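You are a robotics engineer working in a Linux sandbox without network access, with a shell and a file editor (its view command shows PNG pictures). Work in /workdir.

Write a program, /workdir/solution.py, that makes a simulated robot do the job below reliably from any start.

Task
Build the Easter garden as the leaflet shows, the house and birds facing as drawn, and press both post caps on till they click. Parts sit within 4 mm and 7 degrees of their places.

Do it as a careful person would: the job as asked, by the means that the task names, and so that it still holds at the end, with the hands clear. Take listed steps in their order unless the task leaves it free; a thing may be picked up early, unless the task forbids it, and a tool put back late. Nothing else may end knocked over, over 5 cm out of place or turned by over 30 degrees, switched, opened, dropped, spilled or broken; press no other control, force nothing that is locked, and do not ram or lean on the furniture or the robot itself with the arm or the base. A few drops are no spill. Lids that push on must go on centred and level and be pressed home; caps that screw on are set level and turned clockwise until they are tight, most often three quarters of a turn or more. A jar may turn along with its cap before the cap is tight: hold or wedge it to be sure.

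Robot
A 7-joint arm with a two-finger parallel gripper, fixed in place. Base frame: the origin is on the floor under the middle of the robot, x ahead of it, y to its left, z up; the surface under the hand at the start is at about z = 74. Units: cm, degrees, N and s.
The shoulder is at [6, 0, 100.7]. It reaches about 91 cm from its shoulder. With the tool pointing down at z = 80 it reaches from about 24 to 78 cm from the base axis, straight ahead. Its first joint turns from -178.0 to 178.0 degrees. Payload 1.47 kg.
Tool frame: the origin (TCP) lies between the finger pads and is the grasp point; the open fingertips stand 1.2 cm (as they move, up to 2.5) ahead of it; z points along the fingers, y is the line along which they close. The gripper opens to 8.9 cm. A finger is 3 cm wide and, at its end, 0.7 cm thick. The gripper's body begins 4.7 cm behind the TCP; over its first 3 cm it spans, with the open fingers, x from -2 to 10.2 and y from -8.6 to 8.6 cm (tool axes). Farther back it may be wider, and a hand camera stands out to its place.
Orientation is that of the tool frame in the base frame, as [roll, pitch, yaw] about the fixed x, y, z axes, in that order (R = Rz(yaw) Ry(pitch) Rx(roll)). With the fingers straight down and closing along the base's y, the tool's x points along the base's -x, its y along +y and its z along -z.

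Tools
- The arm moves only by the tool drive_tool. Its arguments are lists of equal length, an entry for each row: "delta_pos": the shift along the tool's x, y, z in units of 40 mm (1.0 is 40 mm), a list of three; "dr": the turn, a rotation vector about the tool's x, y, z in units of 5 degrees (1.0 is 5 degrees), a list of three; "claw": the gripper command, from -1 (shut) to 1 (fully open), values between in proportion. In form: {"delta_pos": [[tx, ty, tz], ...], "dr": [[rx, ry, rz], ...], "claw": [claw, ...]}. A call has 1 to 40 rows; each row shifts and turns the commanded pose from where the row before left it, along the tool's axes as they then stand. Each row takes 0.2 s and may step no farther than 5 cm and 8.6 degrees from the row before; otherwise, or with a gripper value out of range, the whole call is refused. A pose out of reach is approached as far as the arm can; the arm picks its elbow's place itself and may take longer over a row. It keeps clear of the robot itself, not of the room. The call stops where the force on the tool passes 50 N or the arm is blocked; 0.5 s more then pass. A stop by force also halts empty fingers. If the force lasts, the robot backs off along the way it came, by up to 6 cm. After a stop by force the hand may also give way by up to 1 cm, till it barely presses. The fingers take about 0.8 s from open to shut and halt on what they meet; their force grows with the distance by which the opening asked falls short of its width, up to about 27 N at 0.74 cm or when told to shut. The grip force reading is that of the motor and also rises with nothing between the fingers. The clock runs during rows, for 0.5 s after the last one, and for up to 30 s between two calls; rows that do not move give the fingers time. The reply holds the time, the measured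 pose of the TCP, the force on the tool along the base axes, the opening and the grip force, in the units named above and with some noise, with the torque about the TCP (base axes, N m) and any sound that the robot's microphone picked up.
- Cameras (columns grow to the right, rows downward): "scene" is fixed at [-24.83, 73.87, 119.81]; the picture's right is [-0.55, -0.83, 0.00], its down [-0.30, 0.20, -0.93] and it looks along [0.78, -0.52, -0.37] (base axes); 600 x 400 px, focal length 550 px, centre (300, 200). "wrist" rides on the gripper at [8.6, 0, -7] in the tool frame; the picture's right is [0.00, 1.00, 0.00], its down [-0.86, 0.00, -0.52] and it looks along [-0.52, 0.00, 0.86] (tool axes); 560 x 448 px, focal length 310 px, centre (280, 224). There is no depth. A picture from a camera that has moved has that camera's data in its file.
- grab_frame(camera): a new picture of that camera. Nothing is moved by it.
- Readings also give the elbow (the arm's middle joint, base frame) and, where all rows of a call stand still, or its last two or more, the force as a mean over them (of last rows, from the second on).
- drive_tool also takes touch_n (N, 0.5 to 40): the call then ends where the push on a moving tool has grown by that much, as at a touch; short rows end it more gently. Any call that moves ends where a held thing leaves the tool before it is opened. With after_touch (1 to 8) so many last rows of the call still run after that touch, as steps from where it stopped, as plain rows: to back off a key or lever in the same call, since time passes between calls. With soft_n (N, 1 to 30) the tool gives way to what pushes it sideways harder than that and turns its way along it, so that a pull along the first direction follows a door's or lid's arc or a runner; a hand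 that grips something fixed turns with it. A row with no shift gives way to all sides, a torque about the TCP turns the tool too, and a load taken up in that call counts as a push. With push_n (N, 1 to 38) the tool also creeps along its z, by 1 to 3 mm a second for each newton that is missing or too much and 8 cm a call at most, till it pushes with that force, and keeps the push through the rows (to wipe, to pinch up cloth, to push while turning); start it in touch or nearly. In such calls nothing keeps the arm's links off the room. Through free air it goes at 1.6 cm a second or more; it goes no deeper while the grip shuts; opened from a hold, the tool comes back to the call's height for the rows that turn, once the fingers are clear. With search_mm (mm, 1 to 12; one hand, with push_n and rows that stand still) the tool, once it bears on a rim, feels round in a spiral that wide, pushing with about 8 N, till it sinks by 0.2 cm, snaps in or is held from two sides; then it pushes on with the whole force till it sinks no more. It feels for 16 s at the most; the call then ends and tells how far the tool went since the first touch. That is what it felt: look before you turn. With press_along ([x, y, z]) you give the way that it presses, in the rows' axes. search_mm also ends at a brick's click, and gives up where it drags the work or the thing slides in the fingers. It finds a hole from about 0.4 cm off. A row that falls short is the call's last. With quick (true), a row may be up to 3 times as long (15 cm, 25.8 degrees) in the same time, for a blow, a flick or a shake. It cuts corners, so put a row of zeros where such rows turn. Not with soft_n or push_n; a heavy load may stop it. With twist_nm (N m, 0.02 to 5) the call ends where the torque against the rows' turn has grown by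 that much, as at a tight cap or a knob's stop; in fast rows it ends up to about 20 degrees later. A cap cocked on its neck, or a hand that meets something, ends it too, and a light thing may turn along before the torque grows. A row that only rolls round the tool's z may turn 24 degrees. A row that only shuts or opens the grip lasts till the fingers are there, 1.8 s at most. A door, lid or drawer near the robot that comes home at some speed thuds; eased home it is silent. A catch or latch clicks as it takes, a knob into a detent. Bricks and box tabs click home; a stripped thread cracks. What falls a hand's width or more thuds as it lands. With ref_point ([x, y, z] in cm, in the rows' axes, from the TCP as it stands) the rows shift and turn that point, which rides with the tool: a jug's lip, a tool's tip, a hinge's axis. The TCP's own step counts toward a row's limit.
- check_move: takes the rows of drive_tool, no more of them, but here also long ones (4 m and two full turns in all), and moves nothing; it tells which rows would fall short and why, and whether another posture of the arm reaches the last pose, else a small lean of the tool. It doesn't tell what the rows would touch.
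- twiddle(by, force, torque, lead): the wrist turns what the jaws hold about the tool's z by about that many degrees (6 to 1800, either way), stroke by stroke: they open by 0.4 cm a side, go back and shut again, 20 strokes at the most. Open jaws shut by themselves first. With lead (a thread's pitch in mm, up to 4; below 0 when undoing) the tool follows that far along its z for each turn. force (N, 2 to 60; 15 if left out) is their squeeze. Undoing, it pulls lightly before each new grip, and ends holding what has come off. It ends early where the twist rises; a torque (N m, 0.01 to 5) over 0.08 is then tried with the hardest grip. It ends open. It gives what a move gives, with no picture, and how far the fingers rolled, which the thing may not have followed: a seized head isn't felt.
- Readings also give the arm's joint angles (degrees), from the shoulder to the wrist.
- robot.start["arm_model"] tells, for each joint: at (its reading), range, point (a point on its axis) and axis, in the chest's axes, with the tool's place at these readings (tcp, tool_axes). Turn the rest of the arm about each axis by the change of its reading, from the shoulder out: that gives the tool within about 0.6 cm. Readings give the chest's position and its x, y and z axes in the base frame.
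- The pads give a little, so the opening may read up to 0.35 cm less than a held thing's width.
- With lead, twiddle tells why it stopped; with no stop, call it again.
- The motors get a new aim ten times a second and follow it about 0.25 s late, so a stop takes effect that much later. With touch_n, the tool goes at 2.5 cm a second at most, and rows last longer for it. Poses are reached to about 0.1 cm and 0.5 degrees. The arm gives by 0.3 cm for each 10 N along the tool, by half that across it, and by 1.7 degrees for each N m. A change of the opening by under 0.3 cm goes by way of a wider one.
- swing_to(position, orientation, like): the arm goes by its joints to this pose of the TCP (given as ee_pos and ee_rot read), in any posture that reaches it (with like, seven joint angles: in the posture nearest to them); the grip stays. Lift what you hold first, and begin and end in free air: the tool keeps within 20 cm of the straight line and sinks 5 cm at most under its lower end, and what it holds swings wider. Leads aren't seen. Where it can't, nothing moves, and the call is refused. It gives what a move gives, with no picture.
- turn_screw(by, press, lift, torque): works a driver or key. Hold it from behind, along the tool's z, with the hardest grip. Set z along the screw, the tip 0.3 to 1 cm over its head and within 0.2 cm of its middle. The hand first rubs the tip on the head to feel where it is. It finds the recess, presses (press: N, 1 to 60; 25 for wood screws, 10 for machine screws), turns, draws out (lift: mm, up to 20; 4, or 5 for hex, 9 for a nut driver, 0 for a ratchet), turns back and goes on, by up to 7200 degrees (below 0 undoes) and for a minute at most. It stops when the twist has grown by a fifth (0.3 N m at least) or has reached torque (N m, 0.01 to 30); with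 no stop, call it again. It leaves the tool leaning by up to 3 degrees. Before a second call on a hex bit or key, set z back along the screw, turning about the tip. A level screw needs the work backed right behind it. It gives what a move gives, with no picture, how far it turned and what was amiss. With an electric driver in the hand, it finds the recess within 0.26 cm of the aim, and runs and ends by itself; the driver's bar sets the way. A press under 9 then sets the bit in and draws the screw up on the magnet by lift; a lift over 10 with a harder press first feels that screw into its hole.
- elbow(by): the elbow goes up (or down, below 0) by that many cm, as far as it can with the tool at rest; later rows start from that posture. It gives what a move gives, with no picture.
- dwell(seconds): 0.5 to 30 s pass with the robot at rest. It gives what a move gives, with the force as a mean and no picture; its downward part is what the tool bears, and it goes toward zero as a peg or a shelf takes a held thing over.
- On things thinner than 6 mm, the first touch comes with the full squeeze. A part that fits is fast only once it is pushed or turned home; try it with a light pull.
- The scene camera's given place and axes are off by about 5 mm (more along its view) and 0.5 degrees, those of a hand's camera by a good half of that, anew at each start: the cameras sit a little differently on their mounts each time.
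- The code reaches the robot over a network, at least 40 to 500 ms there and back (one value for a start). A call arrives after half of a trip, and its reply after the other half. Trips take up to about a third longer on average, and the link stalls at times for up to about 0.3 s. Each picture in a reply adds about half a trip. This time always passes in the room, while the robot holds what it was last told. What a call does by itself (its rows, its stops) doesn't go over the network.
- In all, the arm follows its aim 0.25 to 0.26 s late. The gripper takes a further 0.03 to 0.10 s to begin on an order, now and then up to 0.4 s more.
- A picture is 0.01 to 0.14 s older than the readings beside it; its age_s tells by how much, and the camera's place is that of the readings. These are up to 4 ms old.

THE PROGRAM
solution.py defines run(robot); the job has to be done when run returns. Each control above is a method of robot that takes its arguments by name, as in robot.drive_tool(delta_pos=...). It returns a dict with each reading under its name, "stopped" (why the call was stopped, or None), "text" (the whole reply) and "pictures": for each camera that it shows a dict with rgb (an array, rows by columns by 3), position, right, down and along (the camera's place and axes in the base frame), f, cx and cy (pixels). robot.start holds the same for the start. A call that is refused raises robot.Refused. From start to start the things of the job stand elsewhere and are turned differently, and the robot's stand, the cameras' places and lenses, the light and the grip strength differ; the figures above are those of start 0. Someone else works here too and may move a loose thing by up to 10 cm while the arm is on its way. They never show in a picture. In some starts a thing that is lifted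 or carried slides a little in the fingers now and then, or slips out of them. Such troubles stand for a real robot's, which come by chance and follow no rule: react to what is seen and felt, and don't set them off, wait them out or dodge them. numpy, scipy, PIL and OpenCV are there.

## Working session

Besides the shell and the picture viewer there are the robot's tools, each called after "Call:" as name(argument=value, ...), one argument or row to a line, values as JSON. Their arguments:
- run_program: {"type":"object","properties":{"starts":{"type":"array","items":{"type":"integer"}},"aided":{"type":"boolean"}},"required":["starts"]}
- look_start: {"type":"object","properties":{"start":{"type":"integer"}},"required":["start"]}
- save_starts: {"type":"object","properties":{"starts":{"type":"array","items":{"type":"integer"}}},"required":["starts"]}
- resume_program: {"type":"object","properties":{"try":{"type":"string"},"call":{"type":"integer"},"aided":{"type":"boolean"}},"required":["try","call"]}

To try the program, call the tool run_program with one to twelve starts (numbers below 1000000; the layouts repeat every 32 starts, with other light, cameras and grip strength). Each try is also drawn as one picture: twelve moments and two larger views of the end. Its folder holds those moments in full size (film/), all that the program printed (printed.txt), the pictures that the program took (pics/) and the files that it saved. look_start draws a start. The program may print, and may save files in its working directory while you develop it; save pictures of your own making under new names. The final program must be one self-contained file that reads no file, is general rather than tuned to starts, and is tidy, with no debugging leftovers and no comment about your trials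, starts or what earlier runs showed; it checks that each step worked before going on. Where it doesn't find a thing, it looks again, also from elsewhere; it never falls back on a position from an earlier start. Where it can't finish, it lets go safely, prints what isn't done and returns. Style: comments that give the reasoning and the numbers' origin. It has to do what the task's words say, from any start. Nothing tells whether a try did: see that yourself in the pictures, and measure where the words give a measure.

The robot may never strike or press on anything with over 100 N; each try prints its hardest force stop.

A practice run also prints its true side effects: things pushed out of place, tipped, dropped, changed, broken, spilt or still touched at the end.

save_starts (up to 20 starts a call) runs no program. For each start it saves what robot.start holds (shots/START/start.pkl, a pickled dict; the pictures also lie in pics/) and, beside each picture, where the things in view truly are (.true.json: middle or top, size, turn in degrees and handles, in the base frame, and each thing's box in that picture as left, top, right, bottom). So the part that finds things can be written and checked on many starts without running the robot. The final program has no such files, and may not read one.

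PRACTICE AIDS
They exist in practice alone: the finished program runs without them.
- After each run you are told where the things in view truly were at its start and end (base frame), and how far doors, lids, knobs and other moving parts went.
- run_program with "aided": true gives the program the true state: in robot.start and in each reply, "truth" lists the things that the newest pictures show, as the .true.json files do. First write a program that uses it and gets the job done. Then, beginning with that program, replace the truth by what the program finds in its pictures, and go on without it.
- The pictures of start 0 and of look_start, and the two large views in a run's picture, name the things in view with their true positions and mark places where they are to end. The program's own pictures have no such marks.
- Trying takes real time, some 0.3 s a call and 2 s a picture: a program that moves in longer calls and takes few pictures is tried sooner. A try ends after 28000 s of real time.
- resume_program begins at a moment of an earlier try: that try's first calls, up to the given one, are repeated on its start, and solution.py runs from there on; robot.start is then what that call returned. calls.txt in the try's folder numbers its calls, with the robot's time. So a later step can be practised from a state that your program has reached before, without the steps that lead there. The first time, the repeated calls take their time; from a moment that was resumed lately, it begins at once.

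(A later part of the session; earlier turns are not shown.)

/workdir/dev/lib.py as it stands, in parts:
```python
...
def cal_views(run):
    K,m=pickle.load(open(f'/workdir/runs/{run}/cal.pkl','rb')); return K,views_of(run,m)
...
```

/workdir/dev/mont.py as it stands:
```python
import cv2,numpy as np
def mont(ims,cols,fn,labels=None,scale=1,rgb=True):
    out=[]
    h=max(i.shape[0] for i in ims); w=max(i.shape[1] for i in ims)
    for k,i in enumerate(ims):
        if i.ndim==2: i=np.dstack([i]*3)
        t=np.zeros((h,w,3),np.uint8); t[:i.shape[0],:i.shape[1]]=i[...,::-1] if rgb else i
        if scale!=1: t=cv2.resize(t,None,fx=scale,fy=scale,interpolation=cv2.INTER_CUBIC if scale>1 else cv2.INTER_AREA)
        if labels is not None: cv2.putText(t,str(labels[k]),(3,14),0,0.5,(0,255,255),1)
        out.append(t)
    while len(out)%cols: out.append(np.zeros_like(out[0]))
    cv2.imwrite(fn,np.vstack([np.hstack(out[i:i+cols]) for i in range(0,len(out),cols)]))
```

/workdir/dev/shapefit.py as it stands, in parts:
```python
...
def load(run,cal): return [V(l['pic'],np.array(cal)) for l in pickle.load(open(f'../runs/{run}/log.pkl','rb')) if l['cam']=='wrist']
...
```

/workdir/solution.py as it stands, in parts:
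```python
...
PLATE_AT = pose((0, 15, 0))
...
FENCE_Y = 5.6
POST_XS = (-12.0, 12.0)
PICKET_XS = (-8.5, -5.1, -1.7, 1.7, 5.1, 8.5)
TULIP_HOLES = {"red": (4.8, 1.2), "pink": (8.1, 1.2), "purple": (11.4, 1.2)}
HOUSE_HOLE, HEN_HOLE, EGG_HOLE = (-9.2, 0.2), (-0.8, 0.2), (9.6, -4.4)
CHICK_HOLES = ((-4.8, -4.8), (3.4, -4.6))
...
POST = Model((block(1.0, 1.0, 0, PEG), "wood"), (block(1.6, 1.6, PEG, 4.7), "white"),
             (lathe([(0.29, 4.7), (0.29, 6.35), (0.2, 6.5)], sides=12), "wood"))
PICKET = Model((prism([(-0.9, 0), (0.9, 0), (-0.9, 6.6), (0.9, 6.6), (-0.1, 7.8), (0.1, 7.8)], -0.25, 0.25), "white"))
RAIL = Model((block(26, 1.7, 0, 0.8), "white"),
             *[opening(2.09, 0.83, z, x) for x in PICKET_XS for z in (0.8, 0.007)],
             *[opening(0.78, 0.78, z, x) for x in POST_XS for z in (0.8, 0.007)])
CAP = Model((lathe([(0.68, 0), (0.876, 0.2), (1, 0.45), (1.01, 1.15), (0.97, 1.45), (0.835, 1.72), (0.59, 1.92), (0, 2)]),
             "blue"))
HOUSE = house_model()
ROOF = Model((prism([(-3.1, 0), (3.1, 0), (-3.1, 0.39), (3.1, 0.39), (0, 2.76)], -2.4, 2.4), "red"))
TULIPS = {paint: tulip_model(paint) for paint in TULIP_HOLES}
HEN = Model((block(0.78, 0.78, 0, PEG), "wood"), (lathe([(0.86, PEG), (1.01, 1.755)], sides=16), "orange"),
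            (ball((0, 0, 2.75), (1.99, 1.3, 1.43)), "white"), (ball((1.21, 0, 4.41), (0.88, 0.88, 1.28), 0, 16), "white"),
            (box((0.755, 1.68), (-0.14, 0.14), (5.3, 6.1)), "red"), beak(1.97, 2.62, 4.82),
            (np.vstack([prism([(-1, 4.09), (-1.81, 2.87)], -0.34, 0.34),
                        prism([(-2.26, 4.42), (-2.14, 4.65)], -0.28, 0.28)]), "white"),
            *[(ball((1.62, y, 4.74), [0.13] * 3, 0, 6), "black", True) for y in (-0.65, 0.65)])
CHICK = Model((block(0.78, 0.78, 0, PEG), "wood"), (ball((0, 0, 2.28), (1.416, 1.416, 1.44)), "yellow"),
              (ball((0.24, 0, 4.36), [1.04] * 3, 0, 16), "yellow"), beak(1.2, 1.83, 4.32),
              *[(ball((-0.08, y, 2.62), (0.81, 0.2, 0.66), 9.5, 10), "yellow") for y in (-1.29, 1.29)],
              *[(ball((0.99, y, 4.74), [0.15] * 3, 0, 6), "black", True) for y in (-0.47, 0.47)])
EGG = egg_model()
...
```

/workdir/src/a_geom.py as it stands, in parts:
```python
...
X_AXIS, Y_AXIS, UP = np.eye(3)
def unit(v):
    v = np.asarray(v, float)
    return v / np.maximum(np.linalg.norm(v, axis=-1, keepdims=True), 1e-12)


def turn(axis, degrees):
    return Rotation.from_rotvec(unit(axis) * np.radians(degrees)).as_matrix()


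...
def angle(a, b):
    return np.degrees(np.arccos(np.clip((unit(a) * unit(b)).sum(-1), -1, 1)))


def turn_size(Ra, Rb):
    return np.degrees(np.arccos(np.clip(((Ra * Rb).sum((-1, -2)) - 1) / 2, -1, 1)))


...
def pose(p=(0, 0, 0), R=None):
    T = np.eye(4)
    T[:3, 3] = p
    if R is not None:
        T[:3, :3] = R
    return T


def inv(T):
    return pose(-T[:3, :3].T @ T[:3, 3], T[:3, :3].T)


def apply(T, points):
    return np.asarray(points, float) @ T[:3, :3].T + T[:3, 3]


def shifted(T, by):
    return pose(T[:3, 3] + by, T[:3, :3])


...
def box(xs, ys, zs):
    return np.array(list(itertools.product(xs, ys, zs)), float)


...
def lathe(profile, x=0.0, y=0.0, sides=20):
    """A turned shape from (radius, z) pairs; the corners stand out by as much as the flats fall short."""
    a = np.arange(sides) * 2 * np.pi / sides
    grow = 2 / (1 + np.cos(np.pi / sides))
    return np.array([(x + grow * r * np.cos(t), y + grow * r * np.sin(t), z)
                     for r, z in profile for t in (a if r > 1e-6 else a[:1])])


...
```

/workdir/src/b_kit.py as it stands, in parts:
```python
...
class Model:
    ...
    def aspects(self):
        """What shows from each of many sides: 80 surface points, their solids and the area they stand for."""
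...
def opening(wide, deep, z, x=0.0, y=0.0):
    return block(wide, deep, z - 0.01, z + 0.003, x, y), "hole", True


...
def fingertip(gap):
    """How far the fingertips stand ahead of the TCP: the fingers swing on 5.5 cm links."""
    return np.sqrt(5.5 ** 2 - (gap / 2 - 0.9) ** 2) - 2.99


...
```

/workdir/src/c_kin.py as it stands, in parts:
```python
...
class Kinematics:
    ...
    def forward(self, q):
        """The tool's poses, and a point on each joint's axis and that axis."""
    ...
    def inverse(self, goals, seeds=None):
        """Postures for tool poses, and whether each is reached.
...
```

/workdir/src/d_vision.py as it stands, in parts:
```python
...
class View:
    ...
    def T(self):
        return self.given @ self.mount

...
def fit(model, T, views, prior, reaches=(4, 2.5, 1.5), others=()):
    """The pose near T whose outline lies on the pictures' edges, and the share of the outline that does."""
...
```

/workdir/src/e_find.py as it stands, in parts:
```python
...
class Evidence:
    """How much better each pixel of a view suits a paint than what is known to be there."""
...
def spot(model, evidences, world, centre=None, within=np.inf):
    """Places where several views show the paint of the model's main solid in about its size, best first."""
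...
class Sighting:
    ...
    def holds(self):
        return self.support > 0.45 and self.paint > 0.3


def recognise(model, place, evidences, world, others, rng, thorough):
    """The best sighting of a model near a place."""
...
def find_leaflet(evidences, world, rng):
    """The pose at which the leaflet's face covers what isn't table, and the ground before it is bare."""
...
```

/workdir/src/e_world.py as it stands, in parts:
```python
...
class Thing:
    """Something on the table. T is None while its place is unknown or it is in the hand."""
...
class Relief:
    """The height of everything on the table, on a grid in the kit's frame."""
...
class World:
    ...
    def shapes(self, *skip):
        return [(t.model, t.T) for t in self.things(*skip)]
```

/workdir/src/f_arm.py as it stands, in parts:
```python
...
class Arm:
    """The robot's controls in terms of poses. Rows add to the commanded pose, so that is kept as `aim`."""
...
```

```bash
cd /workdir
cat > src/g_plan.py <<'EOF'


# ---------------------------------------------------------------------------------------------
# Planning: room for the hand, routes, viewpoints and grasps
# ---------------------------------------------------------------------------------------------

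# Points on a finger and on its knuckle: along the tool's x, outward from the pad, back from the tip.
FINGER = np.array([(x, out, back) for x in np.linspace(-1.5, 1.5, 5)
                   for back, thick in ((0, 0.72), (0.6, 0.9), (1.2, 1.1), (1.9, 1.3), (2.7, 1.4), (3.5, 1.45), (4.3, 1.5))
                   for out in (0, thick)])
KNUCKLE = np.array([(x, out, back) for x in (-1.8, -0.6, 0.6, 1.8)
                    for out, back in ((1, 4.4), (2, 4.4), (2.8, 5.2), (3.6, 6.2), (4.2, 7.4), (4.2, 8.6))])
# Points on the rest of the hand, from the robot's sheet and the scene camera's pictures.
HAND = np.vstack([box((-2.1, 0, 2.1), np.linspace(-5, 5, 7), (-4.7,)),
                  *[box((-half, half), np.linspace(-5, 5, 6), (z,)) for half, z in ((2.6, -7), (3.4, -9.5), (3.9, -12), (3.9, -15))],
                  lathe([(4.5, -18), (4.8, -21), (5, -24), (5, -28)], sides=10),
                  box((-6, -4), (-1.8, 0, 1.8), (-8, -10.3, -12.5)),  # the block on the back of the hand
                  box((7, 9, 11), (-1.6, 0, 1.6), (-6.2, -10)), box((5.5,), (0,), (-10.5,))])  # the camera


def both_sides(points, gaps):
    """Finger points in the tool's frame for each of the gaps."""
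    gaps = np.reshape(gaps, (-1, 1))
    x, y, z = np.broadcast_arrays(points[:, 0], gaps / 2 + points[:, 1], fingertip(gaps) - points[:, 2])
    return np.concatenate([np.stack([x, y, z], -1), np.stack([x, -y, z], -1)], 1)


def carried(tools, points):
    return np.float32(points) @ np.float32(tools[:, :3, :3].transpose(0, 2, 1)) + np.float32(tools[:, None, :3, 3])


def headroom(relief, tools, points, margin):
    """For each tool pose, how high the lowest of the points stays over all that is within `margin` of it."""
    placed = carried(tools, points)
    return (placed[..., 2] - relief.at(placed, margin)).min(1)


def room(relief, tools, gaps):
    """The free width (cm, in steps) beside the fingers at each tool pose; below 0 where the hand doesn't fit."""
    free, gaps = np.full(len(tools), -1.0), np.broadcast_to(gaps, len(tools))
    left = np.nonzero(headroom(relief, tools, HAND, 1.2) > 0.6)[0]
    left = left[headroom(relief, tools[left], both_sides(KNUCKLE, gaps[left]), 0.5) > 0.3]
    for margin in (0.0, 0.2, 0.4, 0.7):
        left = left[headroom(relief, tools[left], both_sides(FINGER, gaps[left]), margin) > 0.1]
        free[left] = margin
    return free


def cramp(free):
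    """The cost of so little room."""
    return np.interp(free, (0, 0.2, 0.4, 0.7), (6, 2.5, 0.8, 0))


def along_tool(tools, distance):
    moved = np.array(tools)
    moved[..., :3, 3] += np.reshape(distance, np.shape(distance) + (1,)) * moved[..., :3, 2]
    return moved


class Router:
    """Postures and swings that keep the arm, the hand and what it holds off everything."""

    def __init__(self, kinematics, world):
        self.kinematics, self.world = kinematics, world

    def arm_clear(self, relief, q):
        """Whether the wrist and forearm stay off the table's things, and the hand off the robot."""
        tools, joints, _ = self.kinematics.forward(q)
        wrist, elbow, shoulder = joints[:, 5], joints[:, 3], self.kinematics.shoulder
        links = np.stack([wrist, 0.7 * wrist + 0.3 * elbow, 0.4 * wrist + 0.6 * elbow], 1)
        clear = (links[..., 2] - relief.at(links, 6.0)).min(1) > 6  # these links are up to 6 cm in radius
        hand = np.concatenate([carried(tools, HAND[::3]), wrist[:, None]], 1)
        for a, b, radius in ((shoulder - 30 * UP, shoulder, 12.0), (shoulder, elbow, 12.0), (elbow, links[:, 1], 7.0)):
            a, b = (np.broadcast_to(end, wrist.shape)[:, None] for end in (a, b))
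            share = np.clip(((hand - a) * (b - a)).sum(-1) / ((b - a) ** 2).sum(-1), 0, 1)
            clear &= np.linalg.norm(hand - a - share[..., None] * (b - a), axis=-1).min(1) > radius
        return clear

    def postures(self, relief, tools, seeds=None):
        q, reached = self.kinematics.inverse(tools, seeds)
        return q, reached & self.arm_clear(relief, q)

    def in_reach(self, tools):
        """A quick first test: the flange's place lies in the shell that the arm can reach."""
        distance = np.linalg.norm(along_tool(tools, -24.7)[..., :3, 3] - self.kinematics.shoulder, axis=-1)
        return (distance > 17) & (distance < 73)

    def swings(self, relief, q0, T0, T1, load):
        """Lifts at both ends and the swings between them, or None. `load` holds all points that ride with the tool.

        A swing goes straight in the joints and may sag, so it is tried ever higher and in more pieces.
        """
        def lift(T):
            return max(0.0, 2.0 - headroom(relief, T[None], load, 2.0)[0])

        for extra, pieces in itertools.product((0, 3, 7, 12, 20), (1, 2, 4)):
            ends = [shifted(T, (lift(T) + extra) * UP) for T in (T0, T1)]
            (qa,), start_ok = self.kinematics.inverse(ends[0], q0)
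            (qb,), end_ok = self.postures(relief, ends[1])
            if not (start_ok[0] and end_ok[0]):
                continue
            share = np.linspace(0, 1, pieces + 1)[1:-1, None]
            q = qa + share * (qb - qa)
            between = self.kinematics.forward(q)[0]
            between[:, 2, 3] = np.maximum(between[:, 2, 3], max(ends[0][2, 3], ends[1][2, 3]))
            q, reached = self.kinematics.inverse(between, q) if len(q) else (q, np.ones(0, bool))
            q = np.vstack([qa, q, qb])
            path = np.vstack([np.linspace(a, b, 4 + int(np.abs(b - a).max() / 3)) for a, b in zip(q, q[1:])])
            tools = self.kinematics.forward(path)[0]
            level = tools[:, 2, 3].min() > min(ends[0][2, 3], ends[1][2, 3]) - 3
            if reached.all() and level and headroom(relief, tools, load, 1.5).min() > 1.2 and self.arm_clear(relief, path).all():
                return ends[0], list(zip([*between, ends[1]], q[1:]))
        return None


# Where the fingers may close on each part: the point midway between the pads, the closing
# direction (None: any way across the part's axis), the width there, and a cost for lesser holds.
HOLDS = {
    POST: [((0, 0, z), axis, 1.6, cost) for z, cost in ((3.2, 0), (4.0, 0.3)) for axis in (X_AXIS, Y_AXIS)],
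    PICKET: [((0, 0, z), axis, width, cost) for z in (4.2, 5.6) for axis, width, cost in ((Y_AXIS, 0.5, 0), (X_AXIS, 1.8, 0.5))],
    RAIL: [((x, 0, z), Y_AXIS, 1.7, abs(x) / 3) for x in (0, -3.4, 3.4) for z in (0.3, 0.5)] + [((0, 0, 0.4), UP, 0.8, 3)],
    CAP: [((0, 0, 0.95), None, 2.02, 0)],
    HOUSE: [((0, 0, z), axis, width, 0) for z in (3.4, 4.6) for axis, width in ((X_AXIS, 4.8), (Y_AXIS, 4.0))],
    ROOF: [((0, 0, 1.2), Y_AXIS, 4.8, 0), ((0, 0, 0.2), X_AXIS, 6.2, 3)],
    HEN: [((0, 0, 2.75), Y_AXIS, 2.6, 0), ((0.18, 0, 4.6), X_AXIS, 4.88, 3), ((0, 0, 2.75), X_AXIS, 3.98, 3)],
    CHICK: [((0, 0, 2.28), None, 2.9, 0)],
    EGG: [((0, 0, 2.49), None, 2.6, 0)],
    **{tulip: [((0, 0, 6.0), None, 2.15, 0), ((0, 0, 3.2), None, 0.6, 1)] for tulip in TULIPS.values()},
}


class Grasps:
    """All ways to hold a part that lies at T, as the tool's poses in the part's frame."""

    PLAY = 0.4  # cm between each open finger and the part

    def __init__(self, model, T):
        up = T[2, :3]
        skin = np.vstack([model.points, model.aspects[1].reshape(-1, 3)[::23]])
        found = []
        for centre, axis, width, cost in HOLDS[model]:
            if axis is not None:
                axes = [axis, -axis]
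            else:  # a standing part is taken from any side, a lying one with the fingers about level
                level = unit(np.cross(UP, up) + 1e-6 * X_AXIS)
                axes = [turn(UP, a) @ level for a in (np.arange(0, 360, 15) if abs(up[2]) > 0.8 else (0, 20, -20, 180, 160, 200))]
            for y in (a for a in axes if abs(a @ up) < 0.65):
                down = unit(y * (y @ up) - up)
                for lean, x, depth in itertools.product(np.arange(-70, 71, 10), (-0.9, -0.45, 0, 0.45, 0.9), (0.4, 0.6, 0.9, 1.4, 2.2)):
                    found.append((*centre, *y, *down, lean, x, depth, width, cost))
        found = np.reshape(found, (-1, 14))
        centre, y, down, (lean, x, depth, width, cost) = found[:, :3], found[:, 3:6], found[:, 6:9], found[:, 9:].T
        z = down * np.cos(np.radians(lean))[:, None] + np.cross(y, down) * np.sin(np.radians(lean))[:, None]
        tools = np.tile(np.eye(4), (len(found), 1, 1))
        tools[:, :3, :3] = np.stack([np.cross(y, z), y, z], -1)
        tip = fingertip(width)
        tools[:, :3, 3] = centre - x[:, None] * tools[:, :3, 0] - (tip - depth)[:, None] * z
        seen = (np.float32(skin) - np.float32(tools[:, None, :3, 3])) @ np.float32(tools[:, :3, :3])
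        ahead, aside = seen[..., 2] - np.float32(tip[:, None]), np.abs(seen[..., 0])
        pinched, passed = ((np.abs(seen[..., 1]) * ((aside < 1.5 + slack) & (ahead < slack))).max(1) for slack in (0.15, 0.4))
        # Nothing wider than the hold may come between the pads, and nothing may reach the palm.
        fits = (pinched < width / 2 + 0.09) & (np.where(aside < 12, seen[..., 2], 0).min(1) > -3.9)
        self.tools, self.width = tools[fits], width[fits]
        self.opening = np.minimum(2 * (np.maximum(passed, width / 2) + self.PLAY), Arm.WIDEST)[fits]
        self.cost = (cost + 1.2 * x ** 2 + np.interp(depth, (0.4, 0.6, 0.9, 1.4, 2.2), (4, 1.2, 0.3, 0, 0.1)))[fits]

    def costs_at(self, relief, router, T, among, lean_weight):
        """What it costs to have the hand at each grasp with the part at T (inf where it can't be)."""
        cost = np.full(len(self.tools), np.inf)
        tools = T @ self.tools
        lean = angle(tools[:, :3, 2], -UP)
        among = np.nonzero(among & (lean < 72) & router.in_reach(tools))[0]
        free = room(relief, tools[among], self.opening[among])
        for back, gaps in ((0, self.width), (1.5, self.opening), (3, self.opening)):
            among, free = among[free >= 0], free[free >= 0]
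            free = np.minimum(free, room(relief, along_tool(tools[among], -back), gaps[among]))
        cost[among[free >= 0]] = (cramp(free) + lean_weight * (lean[among] / 45) ** 2)[free >= 0]
        return cost


class Move:
    """A grasp and the pose to which it takes the part."""

    def __init__(self, grasps, k, goal, cost):
        self.tool, self.width, self.opening = grasps.tools[k], grasps.width[k], grasps.opening[k]
        self.goal, self.cost = goal, cost


def plan_move(model, T, goals, relief, router, shunned=()):
    """The cheapest move of a part from T to one of the goals (pairs of a pose and a cost), or None.

    `shunned` holds tool poses that went badly; grasps like them come last.
    """
    grasps = Grasps(model, T)
    picking = grasps.cost + grasps.costs_at(relief, router, T, np.ones(len(grasps.tools), bool), 0.7)
    for tool in shunned:
        picking += 5 * (turn_size((T @ grasps.tools)[:, :3, :3], tool[:3, :3]) < 20)
    costs = np.array([picking + extra + grasps.costs_at(relief, router, goal, np.isfinite(picking), 1.5) for goal, extra in goals])
    order = np.argsort(costs, axis=None)[:np.isfinite(costs).sum()]
    which, ks = np.unravel_index(order, costs.shape)
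    # Grasps that differ only in where they meet the pads stand or fall together, so keep the best of each.
    _, first = np.unique(np.c_[which, grasps.tools[ks, :3, :3].reshape(-1, 9).round(2)], axis=0, return_index=True)
    first = np.sort(first)[:900]
    for batch in np.array_split(first, len(first) // 100 + 1) if len(first) else ():
        tools = np.vstack([T @ grasps.tools[ks[batch]], np.array([goals[g][0] for g in which[batch]]) @ grasps.tools[ks[batch]]])
        above = along_tool(tools, -3.0)
        above[:, 2, 3] += 3
        q, good = router.postures(relief, above)
        q, reached = router.postures(relief, tools, q)
        strain = strain_of(q).reshape(2, -1).sum(0)
        total = np.where((good & reached).reshape(2, -1).all(0), costs[which[batch], ks[batch]] + strain, np.inf)
        if np.isfinite(total.min()):
            best = batch[total.argmin()]
            return Move(grasps, ks[best], goals[which[best]][0], total.min())
    return None


def strain_of(q):
    """A cost for postures that are twisted, folded tight or nearly stretched, where small moves go badly."""
    return ((q[:, 2] / 60) ** 2 + 0.3 * (q[:, 4] / 90) ** 2 + 0.3 * (q[:, 6] / 160) ** 4
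            + (np.maximum(q[:, 3] - 155, 0) / 10) ** 2 + (np.maximum(45 - q[:, 3], 0) / 15) ** 2)
EOF
cd dev; cat > t10.py <<'EOF'
from lib import *
rng=np.random.default_rng(0)
def goal(x,y,z,a=0): return PLATE_AT@pose((x,y,z),turn(UP,a))
class R: pass
for s in map(int,sys.argv[1:]):
    K,vs=cal_views(f'008_start{s}'); W=World(K@PLATE_AT,vs)
    r=R(); r.start=pickle.load(open(f'../shots/{s}/start.pkl','rb')); arm=Arm(r); router=Router(arm.kinematics,W)
    fence=[Thing('post',POST,K@pose((*p,.2))) for p in RACKED_POSTS]+[Thing('picket',PICKET,K@pose((*p,.1))) for p in RACKED_PICKETS]+[Thing('rail',RAIL,K@pose((0,0,.8)))]; W.parts=list(fence)
    W.leaflet.T=find_leaflet([Evidence(v,W) for v in vs],W,rng); L={}
    for name,m in [('roof',ROOF),('house',HOUSE),('hen',HEN),('chick',CHICK),('chick2',CHICK),('egg',EGG),('cap',CAP),('cap2',CAP)]+list(TULIPS.items()):
        ev=[Evidence(v,W) for v in vs]; b=max((recognise(m,c,ev,W,W.shapes(),rng,False) for c in spot(m,ev,W)[:3]),key=lambda b:b.merit); W.parts.append(Thing(name,m,b.T)); L[name]=W.parts[-1]
    steps=list(zip(fence,[goal(x,FENCE_Y,.9) for x in POST_XS]+[goal(x,FENCE_Y,.8) for x in PICKET_XS]+[goal(0,FENCE_Y,5.6)]))
    steps+=[(L['cap'],goal(-12,FENCE_Y,6.4)),(L['cap2'],goal(12,FENCE_Y,6.4)),(L['house'],goal(*HOUSE_HOLE,.9)),(L['roof'],goal(*HOUSE_HOLE,6.59))]+[(L[p],goal(*h,.8)) for p,h in TULIP_HOLES.items()]
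    steps+=[(L['hen'],goal(*HEN_HOLE,.9)),(L['chick'],goal(*CHICK_HOLES[0],.9,-90)),(L['chick2'],goal(*CHICK_HOLES[1],.9,-90)),(L['egg'],goal(*EGG_HOLE,.9))]
    print('start',s)
    for p,G in steps:
        t0=time.time(); rel=Relief(K,W.shapes(p)); t1=time.time(); mv=plan_move(p.model,p.T,[(K@G@S,0) for S in p.model.symmetries],rel,router)
        txt='NONE'
        if mv:
            a,b=inv(K)@p.T@mv.tool,inv(K)@mv.goal@mv.tool; txt=f'cost {mv.cost:.1f} w {mv.width} lean {angle(a[:3,2],-UP):.0f} cam {a[:3,0].round(1)} -> {angle(b[:3,2],-UP):.0f} cam {b[:3,0].round(1)}'
        if p.name not in('picket',) or not mv: print(f'  {p.name:7s}',apply(inv(K)@p.T,p.model.middle)[:2].round(0),f'tilt {angle(p.T[:3,2],UP):3.0f}',txt,f'{t1-t0:.1f} {time.time()-t1:.1f}s')
        p.T=K@G
EOF
python3 t10.py 0 3 5
```

```text
start 0
  post    [-21.   6.] tilt   0 cost 0.0 w 1.6 lean 0 cam [0. 1. 0.] -> 0 cam [0. 1. 0.] 0.0 1.6s
  post    [-28.   6.] tilt   0 cost 0.0 w 1.6 lean 0 cam [0. 1. 0.] -> 0 cam [1. 0. 0.] 0.0 1.6s
  rail    [ 0. -0.] tilt   0 cost 1.1 w 1.7 lean 0 cam [1. 0. 0.] -> 0 cam [1. 0. 0.] 0.0 1.2s
  cap     [ 4. -5.] tilt  22 cost 3.9 w 2.02 lean 11 cam [ 0.6  0.8 -0.2] -> 11 cam [0.6 0.8 0.2] 0.0 1.3s
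  cap2    [  0. -10.] tilt   0 cost 1.7 w 2.02 lean 0 cam [-0.2  1.  -0. ] -> 0 cam [-1.  -0.3 -0. ] 0.0 2.6s
  house   [34. -1.] tilt   0 cost 0.0 w 4.0 lean 0 cam [-0.1  1.   0. ] -> 0 cam [1. 0. 0.] 0.0 1.1s
  roof    [12. -9.] tilt  10 cost 9.6 w 6.2 lean 1 cam [-0.  1.  0.] -> 10 cam [ 0.   1.  -0.2] 0.0 0.9s
  red     [ 8. -4.] tilt  83 cost 5.0 w 2.15 lean 30 cam [-0.9  0.   0.5] -> 53 cam [ 0.5 -0.3 -0.8] 0.0 1.1s
  pink    [26. 30.] tilt  82 NONE 0.0 0.2s
  purple  [37. 25.] tilt  88 NONE 0.0 0.2s
  hen     [19. -1.] tilt  56 cost 2.4 w 2.6 lean 50 cam [-0.5  0.4  0.8] -> 6 cam [ 1.   0.  -0.1] 0.0 0.9s
  chick   [30. 29.] tilt 100 NONE 0.0 0.1s
  chick2  [ 25. -10.] tilt   0 cost 0.3 w 2.9 lean 0 cam [-0.7  0.8 -0. ] -> 0 cam [-0.  1.  0.] 0.0 1.2s
  egg     [28.  8.] tilt   0 cost 0.3 w 2.6 lean 0 cam [0.5 0.9 0. ] -> 0 cam [0.4 0.9 0. ] 0.0 2.0s
start 3
  post    [-21.   7.] tilt   0 cost 0.0 w 1.6 lean 0 cam [0. 1. 0.] -> 0 cam [-1.  0.  0.] 0.0 1.5s
  post    [-28.   7.] tilt   0 cost 0.0 w 1.6 lean 0 cam [0. 1. 0.] -> 0 cam [ 1. -0.  0.] 0.0 1.6s
  rail    [-0. -0.] tilt   0 cost 1.4 w 1.7 lean 10 cam [ 1.   0.  -0.2] -> 10 cam [ 1.   0.  -0.2] 0.0 1.1s
  cap     [ 2. -4.] tilt   0 cost 3.9 w 2.02 lean 0 cam [-0.5  0.9 -0. ] -> 0 cam [0.8 0.6 0. ] 0.0 2.6s
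  cap2    [-9. -9.] tilt   0 cost 5.3 w 2.02 lean 10 cam [ 0.1  1.  -0.2] -> 10 cam [ 1.   0.1 -0.2] 0.0 1.4s
  house   [47. 14.] tilt   0 cost 0.0 w 4.8 lean 0 cam [0.7 0.7 0. ] -> 0 cam [ 0.  1. -0.] 0.0 1.0s
  roof    [31.  1.] tilt   0 NONE 0.0 0.1s
  red     [33. -7.] tilt  78 cost 3.9 w 2.15 lean 50 cam [ 0.4 -0.5  0.8] -> 28 cam [ 0.9  0.1 -0.5] 0.0 0.9s
  pink    [38. -2.] tilt  93 cost 5.0 w 2.15 lean 40 cam [ 0.8 -0.1 -0.6] -> 53 cam [-0.6  0.1  0.8] 0.0 0.9s
  purple  [10. -4.] tilt  82 cost 4.7 w 2.15 lean 20 cam [ 0.9  0.2 -0.3] -> 62 cam [-0.5  0.   0.9] 0.0 0.9s
  hen     [21. 11.] tilt  90 NONE 0.0 0.1s
  chick   [33. 26.] tilt   0 cost 1.3 w 2.9 lean 0 cam [ 0.6 -0.8  0. ] -> 0 cam [-0.  1.  0.] 0.0 1.1s
  chick2  [18. -9.] tilt   0 cost 0.4 w 2.9 lean 0 cam [0.7 0.7 0. ] -> 0 cam [-0.1  1.   0. ] 0.0 1.1s
  egg     [40.  7.] tilt   0 cost 0.3 w 2.6 lean 0 cam [0.6 0.8 0. ] -> 0 cam [0.6 0.8 0. ] 0.0 1.9s
start 5
  post    [-21.   6.] tilt   0 cost 0.0 w 1.6 lean 0 cam [-0.  1. -0.] -> 0 cam [-0.  1. -0.] 0.0 1.4s
  post    [-28.   7.] tilt   0 cost 0.0 w 1.6 lean 0 cam [-0.  1. -0.] -> 0 cam [-0.  1. -0.] 0.0 1.5s
  rail    [0. 0.] tilt   0 cost 1.1 w 1.7 lean 0 cam [ 1. -0.  0.] -> 0 cam [ 1. -0.  0.] 0.0 1.0s
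  cap     [ 1. -9.] tilt  50 cost 8.1 w 2.02 lean 50 cam [-0.4 -0.5  0.8] -> 0 cam [-0.4  0.9  0. ] 0.0 0.9s
  cap2    [-27.   2.] tilt  89 NONE 0.0 0.8s
  house   [32. -2.] tilt   0 cost 0.0 w 4.8 lean 0 cam [0.9 0.4 0. ] -> 0 cam [-0.  1. -0.] 0.0 1.0s
  roof    [14. -6.] tilt   0 cost 0.3 w 4.8 lean 0 cam [ 0.8 -0.5  0. ] -> 0 cam [ 1. -0.  0.] 0.0 0.8s
  red     [39. 27.] tilt  83 NONE 0.0 0.2s
  pink    [19.  8.] tilt  84 cost 5.2 w 2.15 lean 40 cam [-0.4 -0.6 -0.6] -> 44 cam [-0.7  0.2  0.7] 0.0 0.9s
  purple  [32.  9.] tilt  83 cost 10.8 w 2.15 lean 30 cam [ 0.8 -0.4  0.5] -> 53 cam [ 0.5 -0.3 -0.8] 0.0 0.8s
  hen     [25. 31.] tilt   0 cost 1.6 w 2.6 lean 10 cam [0.9 0.4 0.2] -> 10 cam [-1.   0.   0.2] 0.0 0.8s
  chick   [46.  9.] tilt   0 NONE 0.0 1.1s
  chick2  [23. -5.] tilt   0 cost 0.5 w 2.9 lean 0 cam [0.9 0.5 0. ] -> 0 cam [ 0.2 -1.  -0. ] 0.0 1.1s
  egg     [27. 10.] tilt  86 NONE 0.0 0.1s
```

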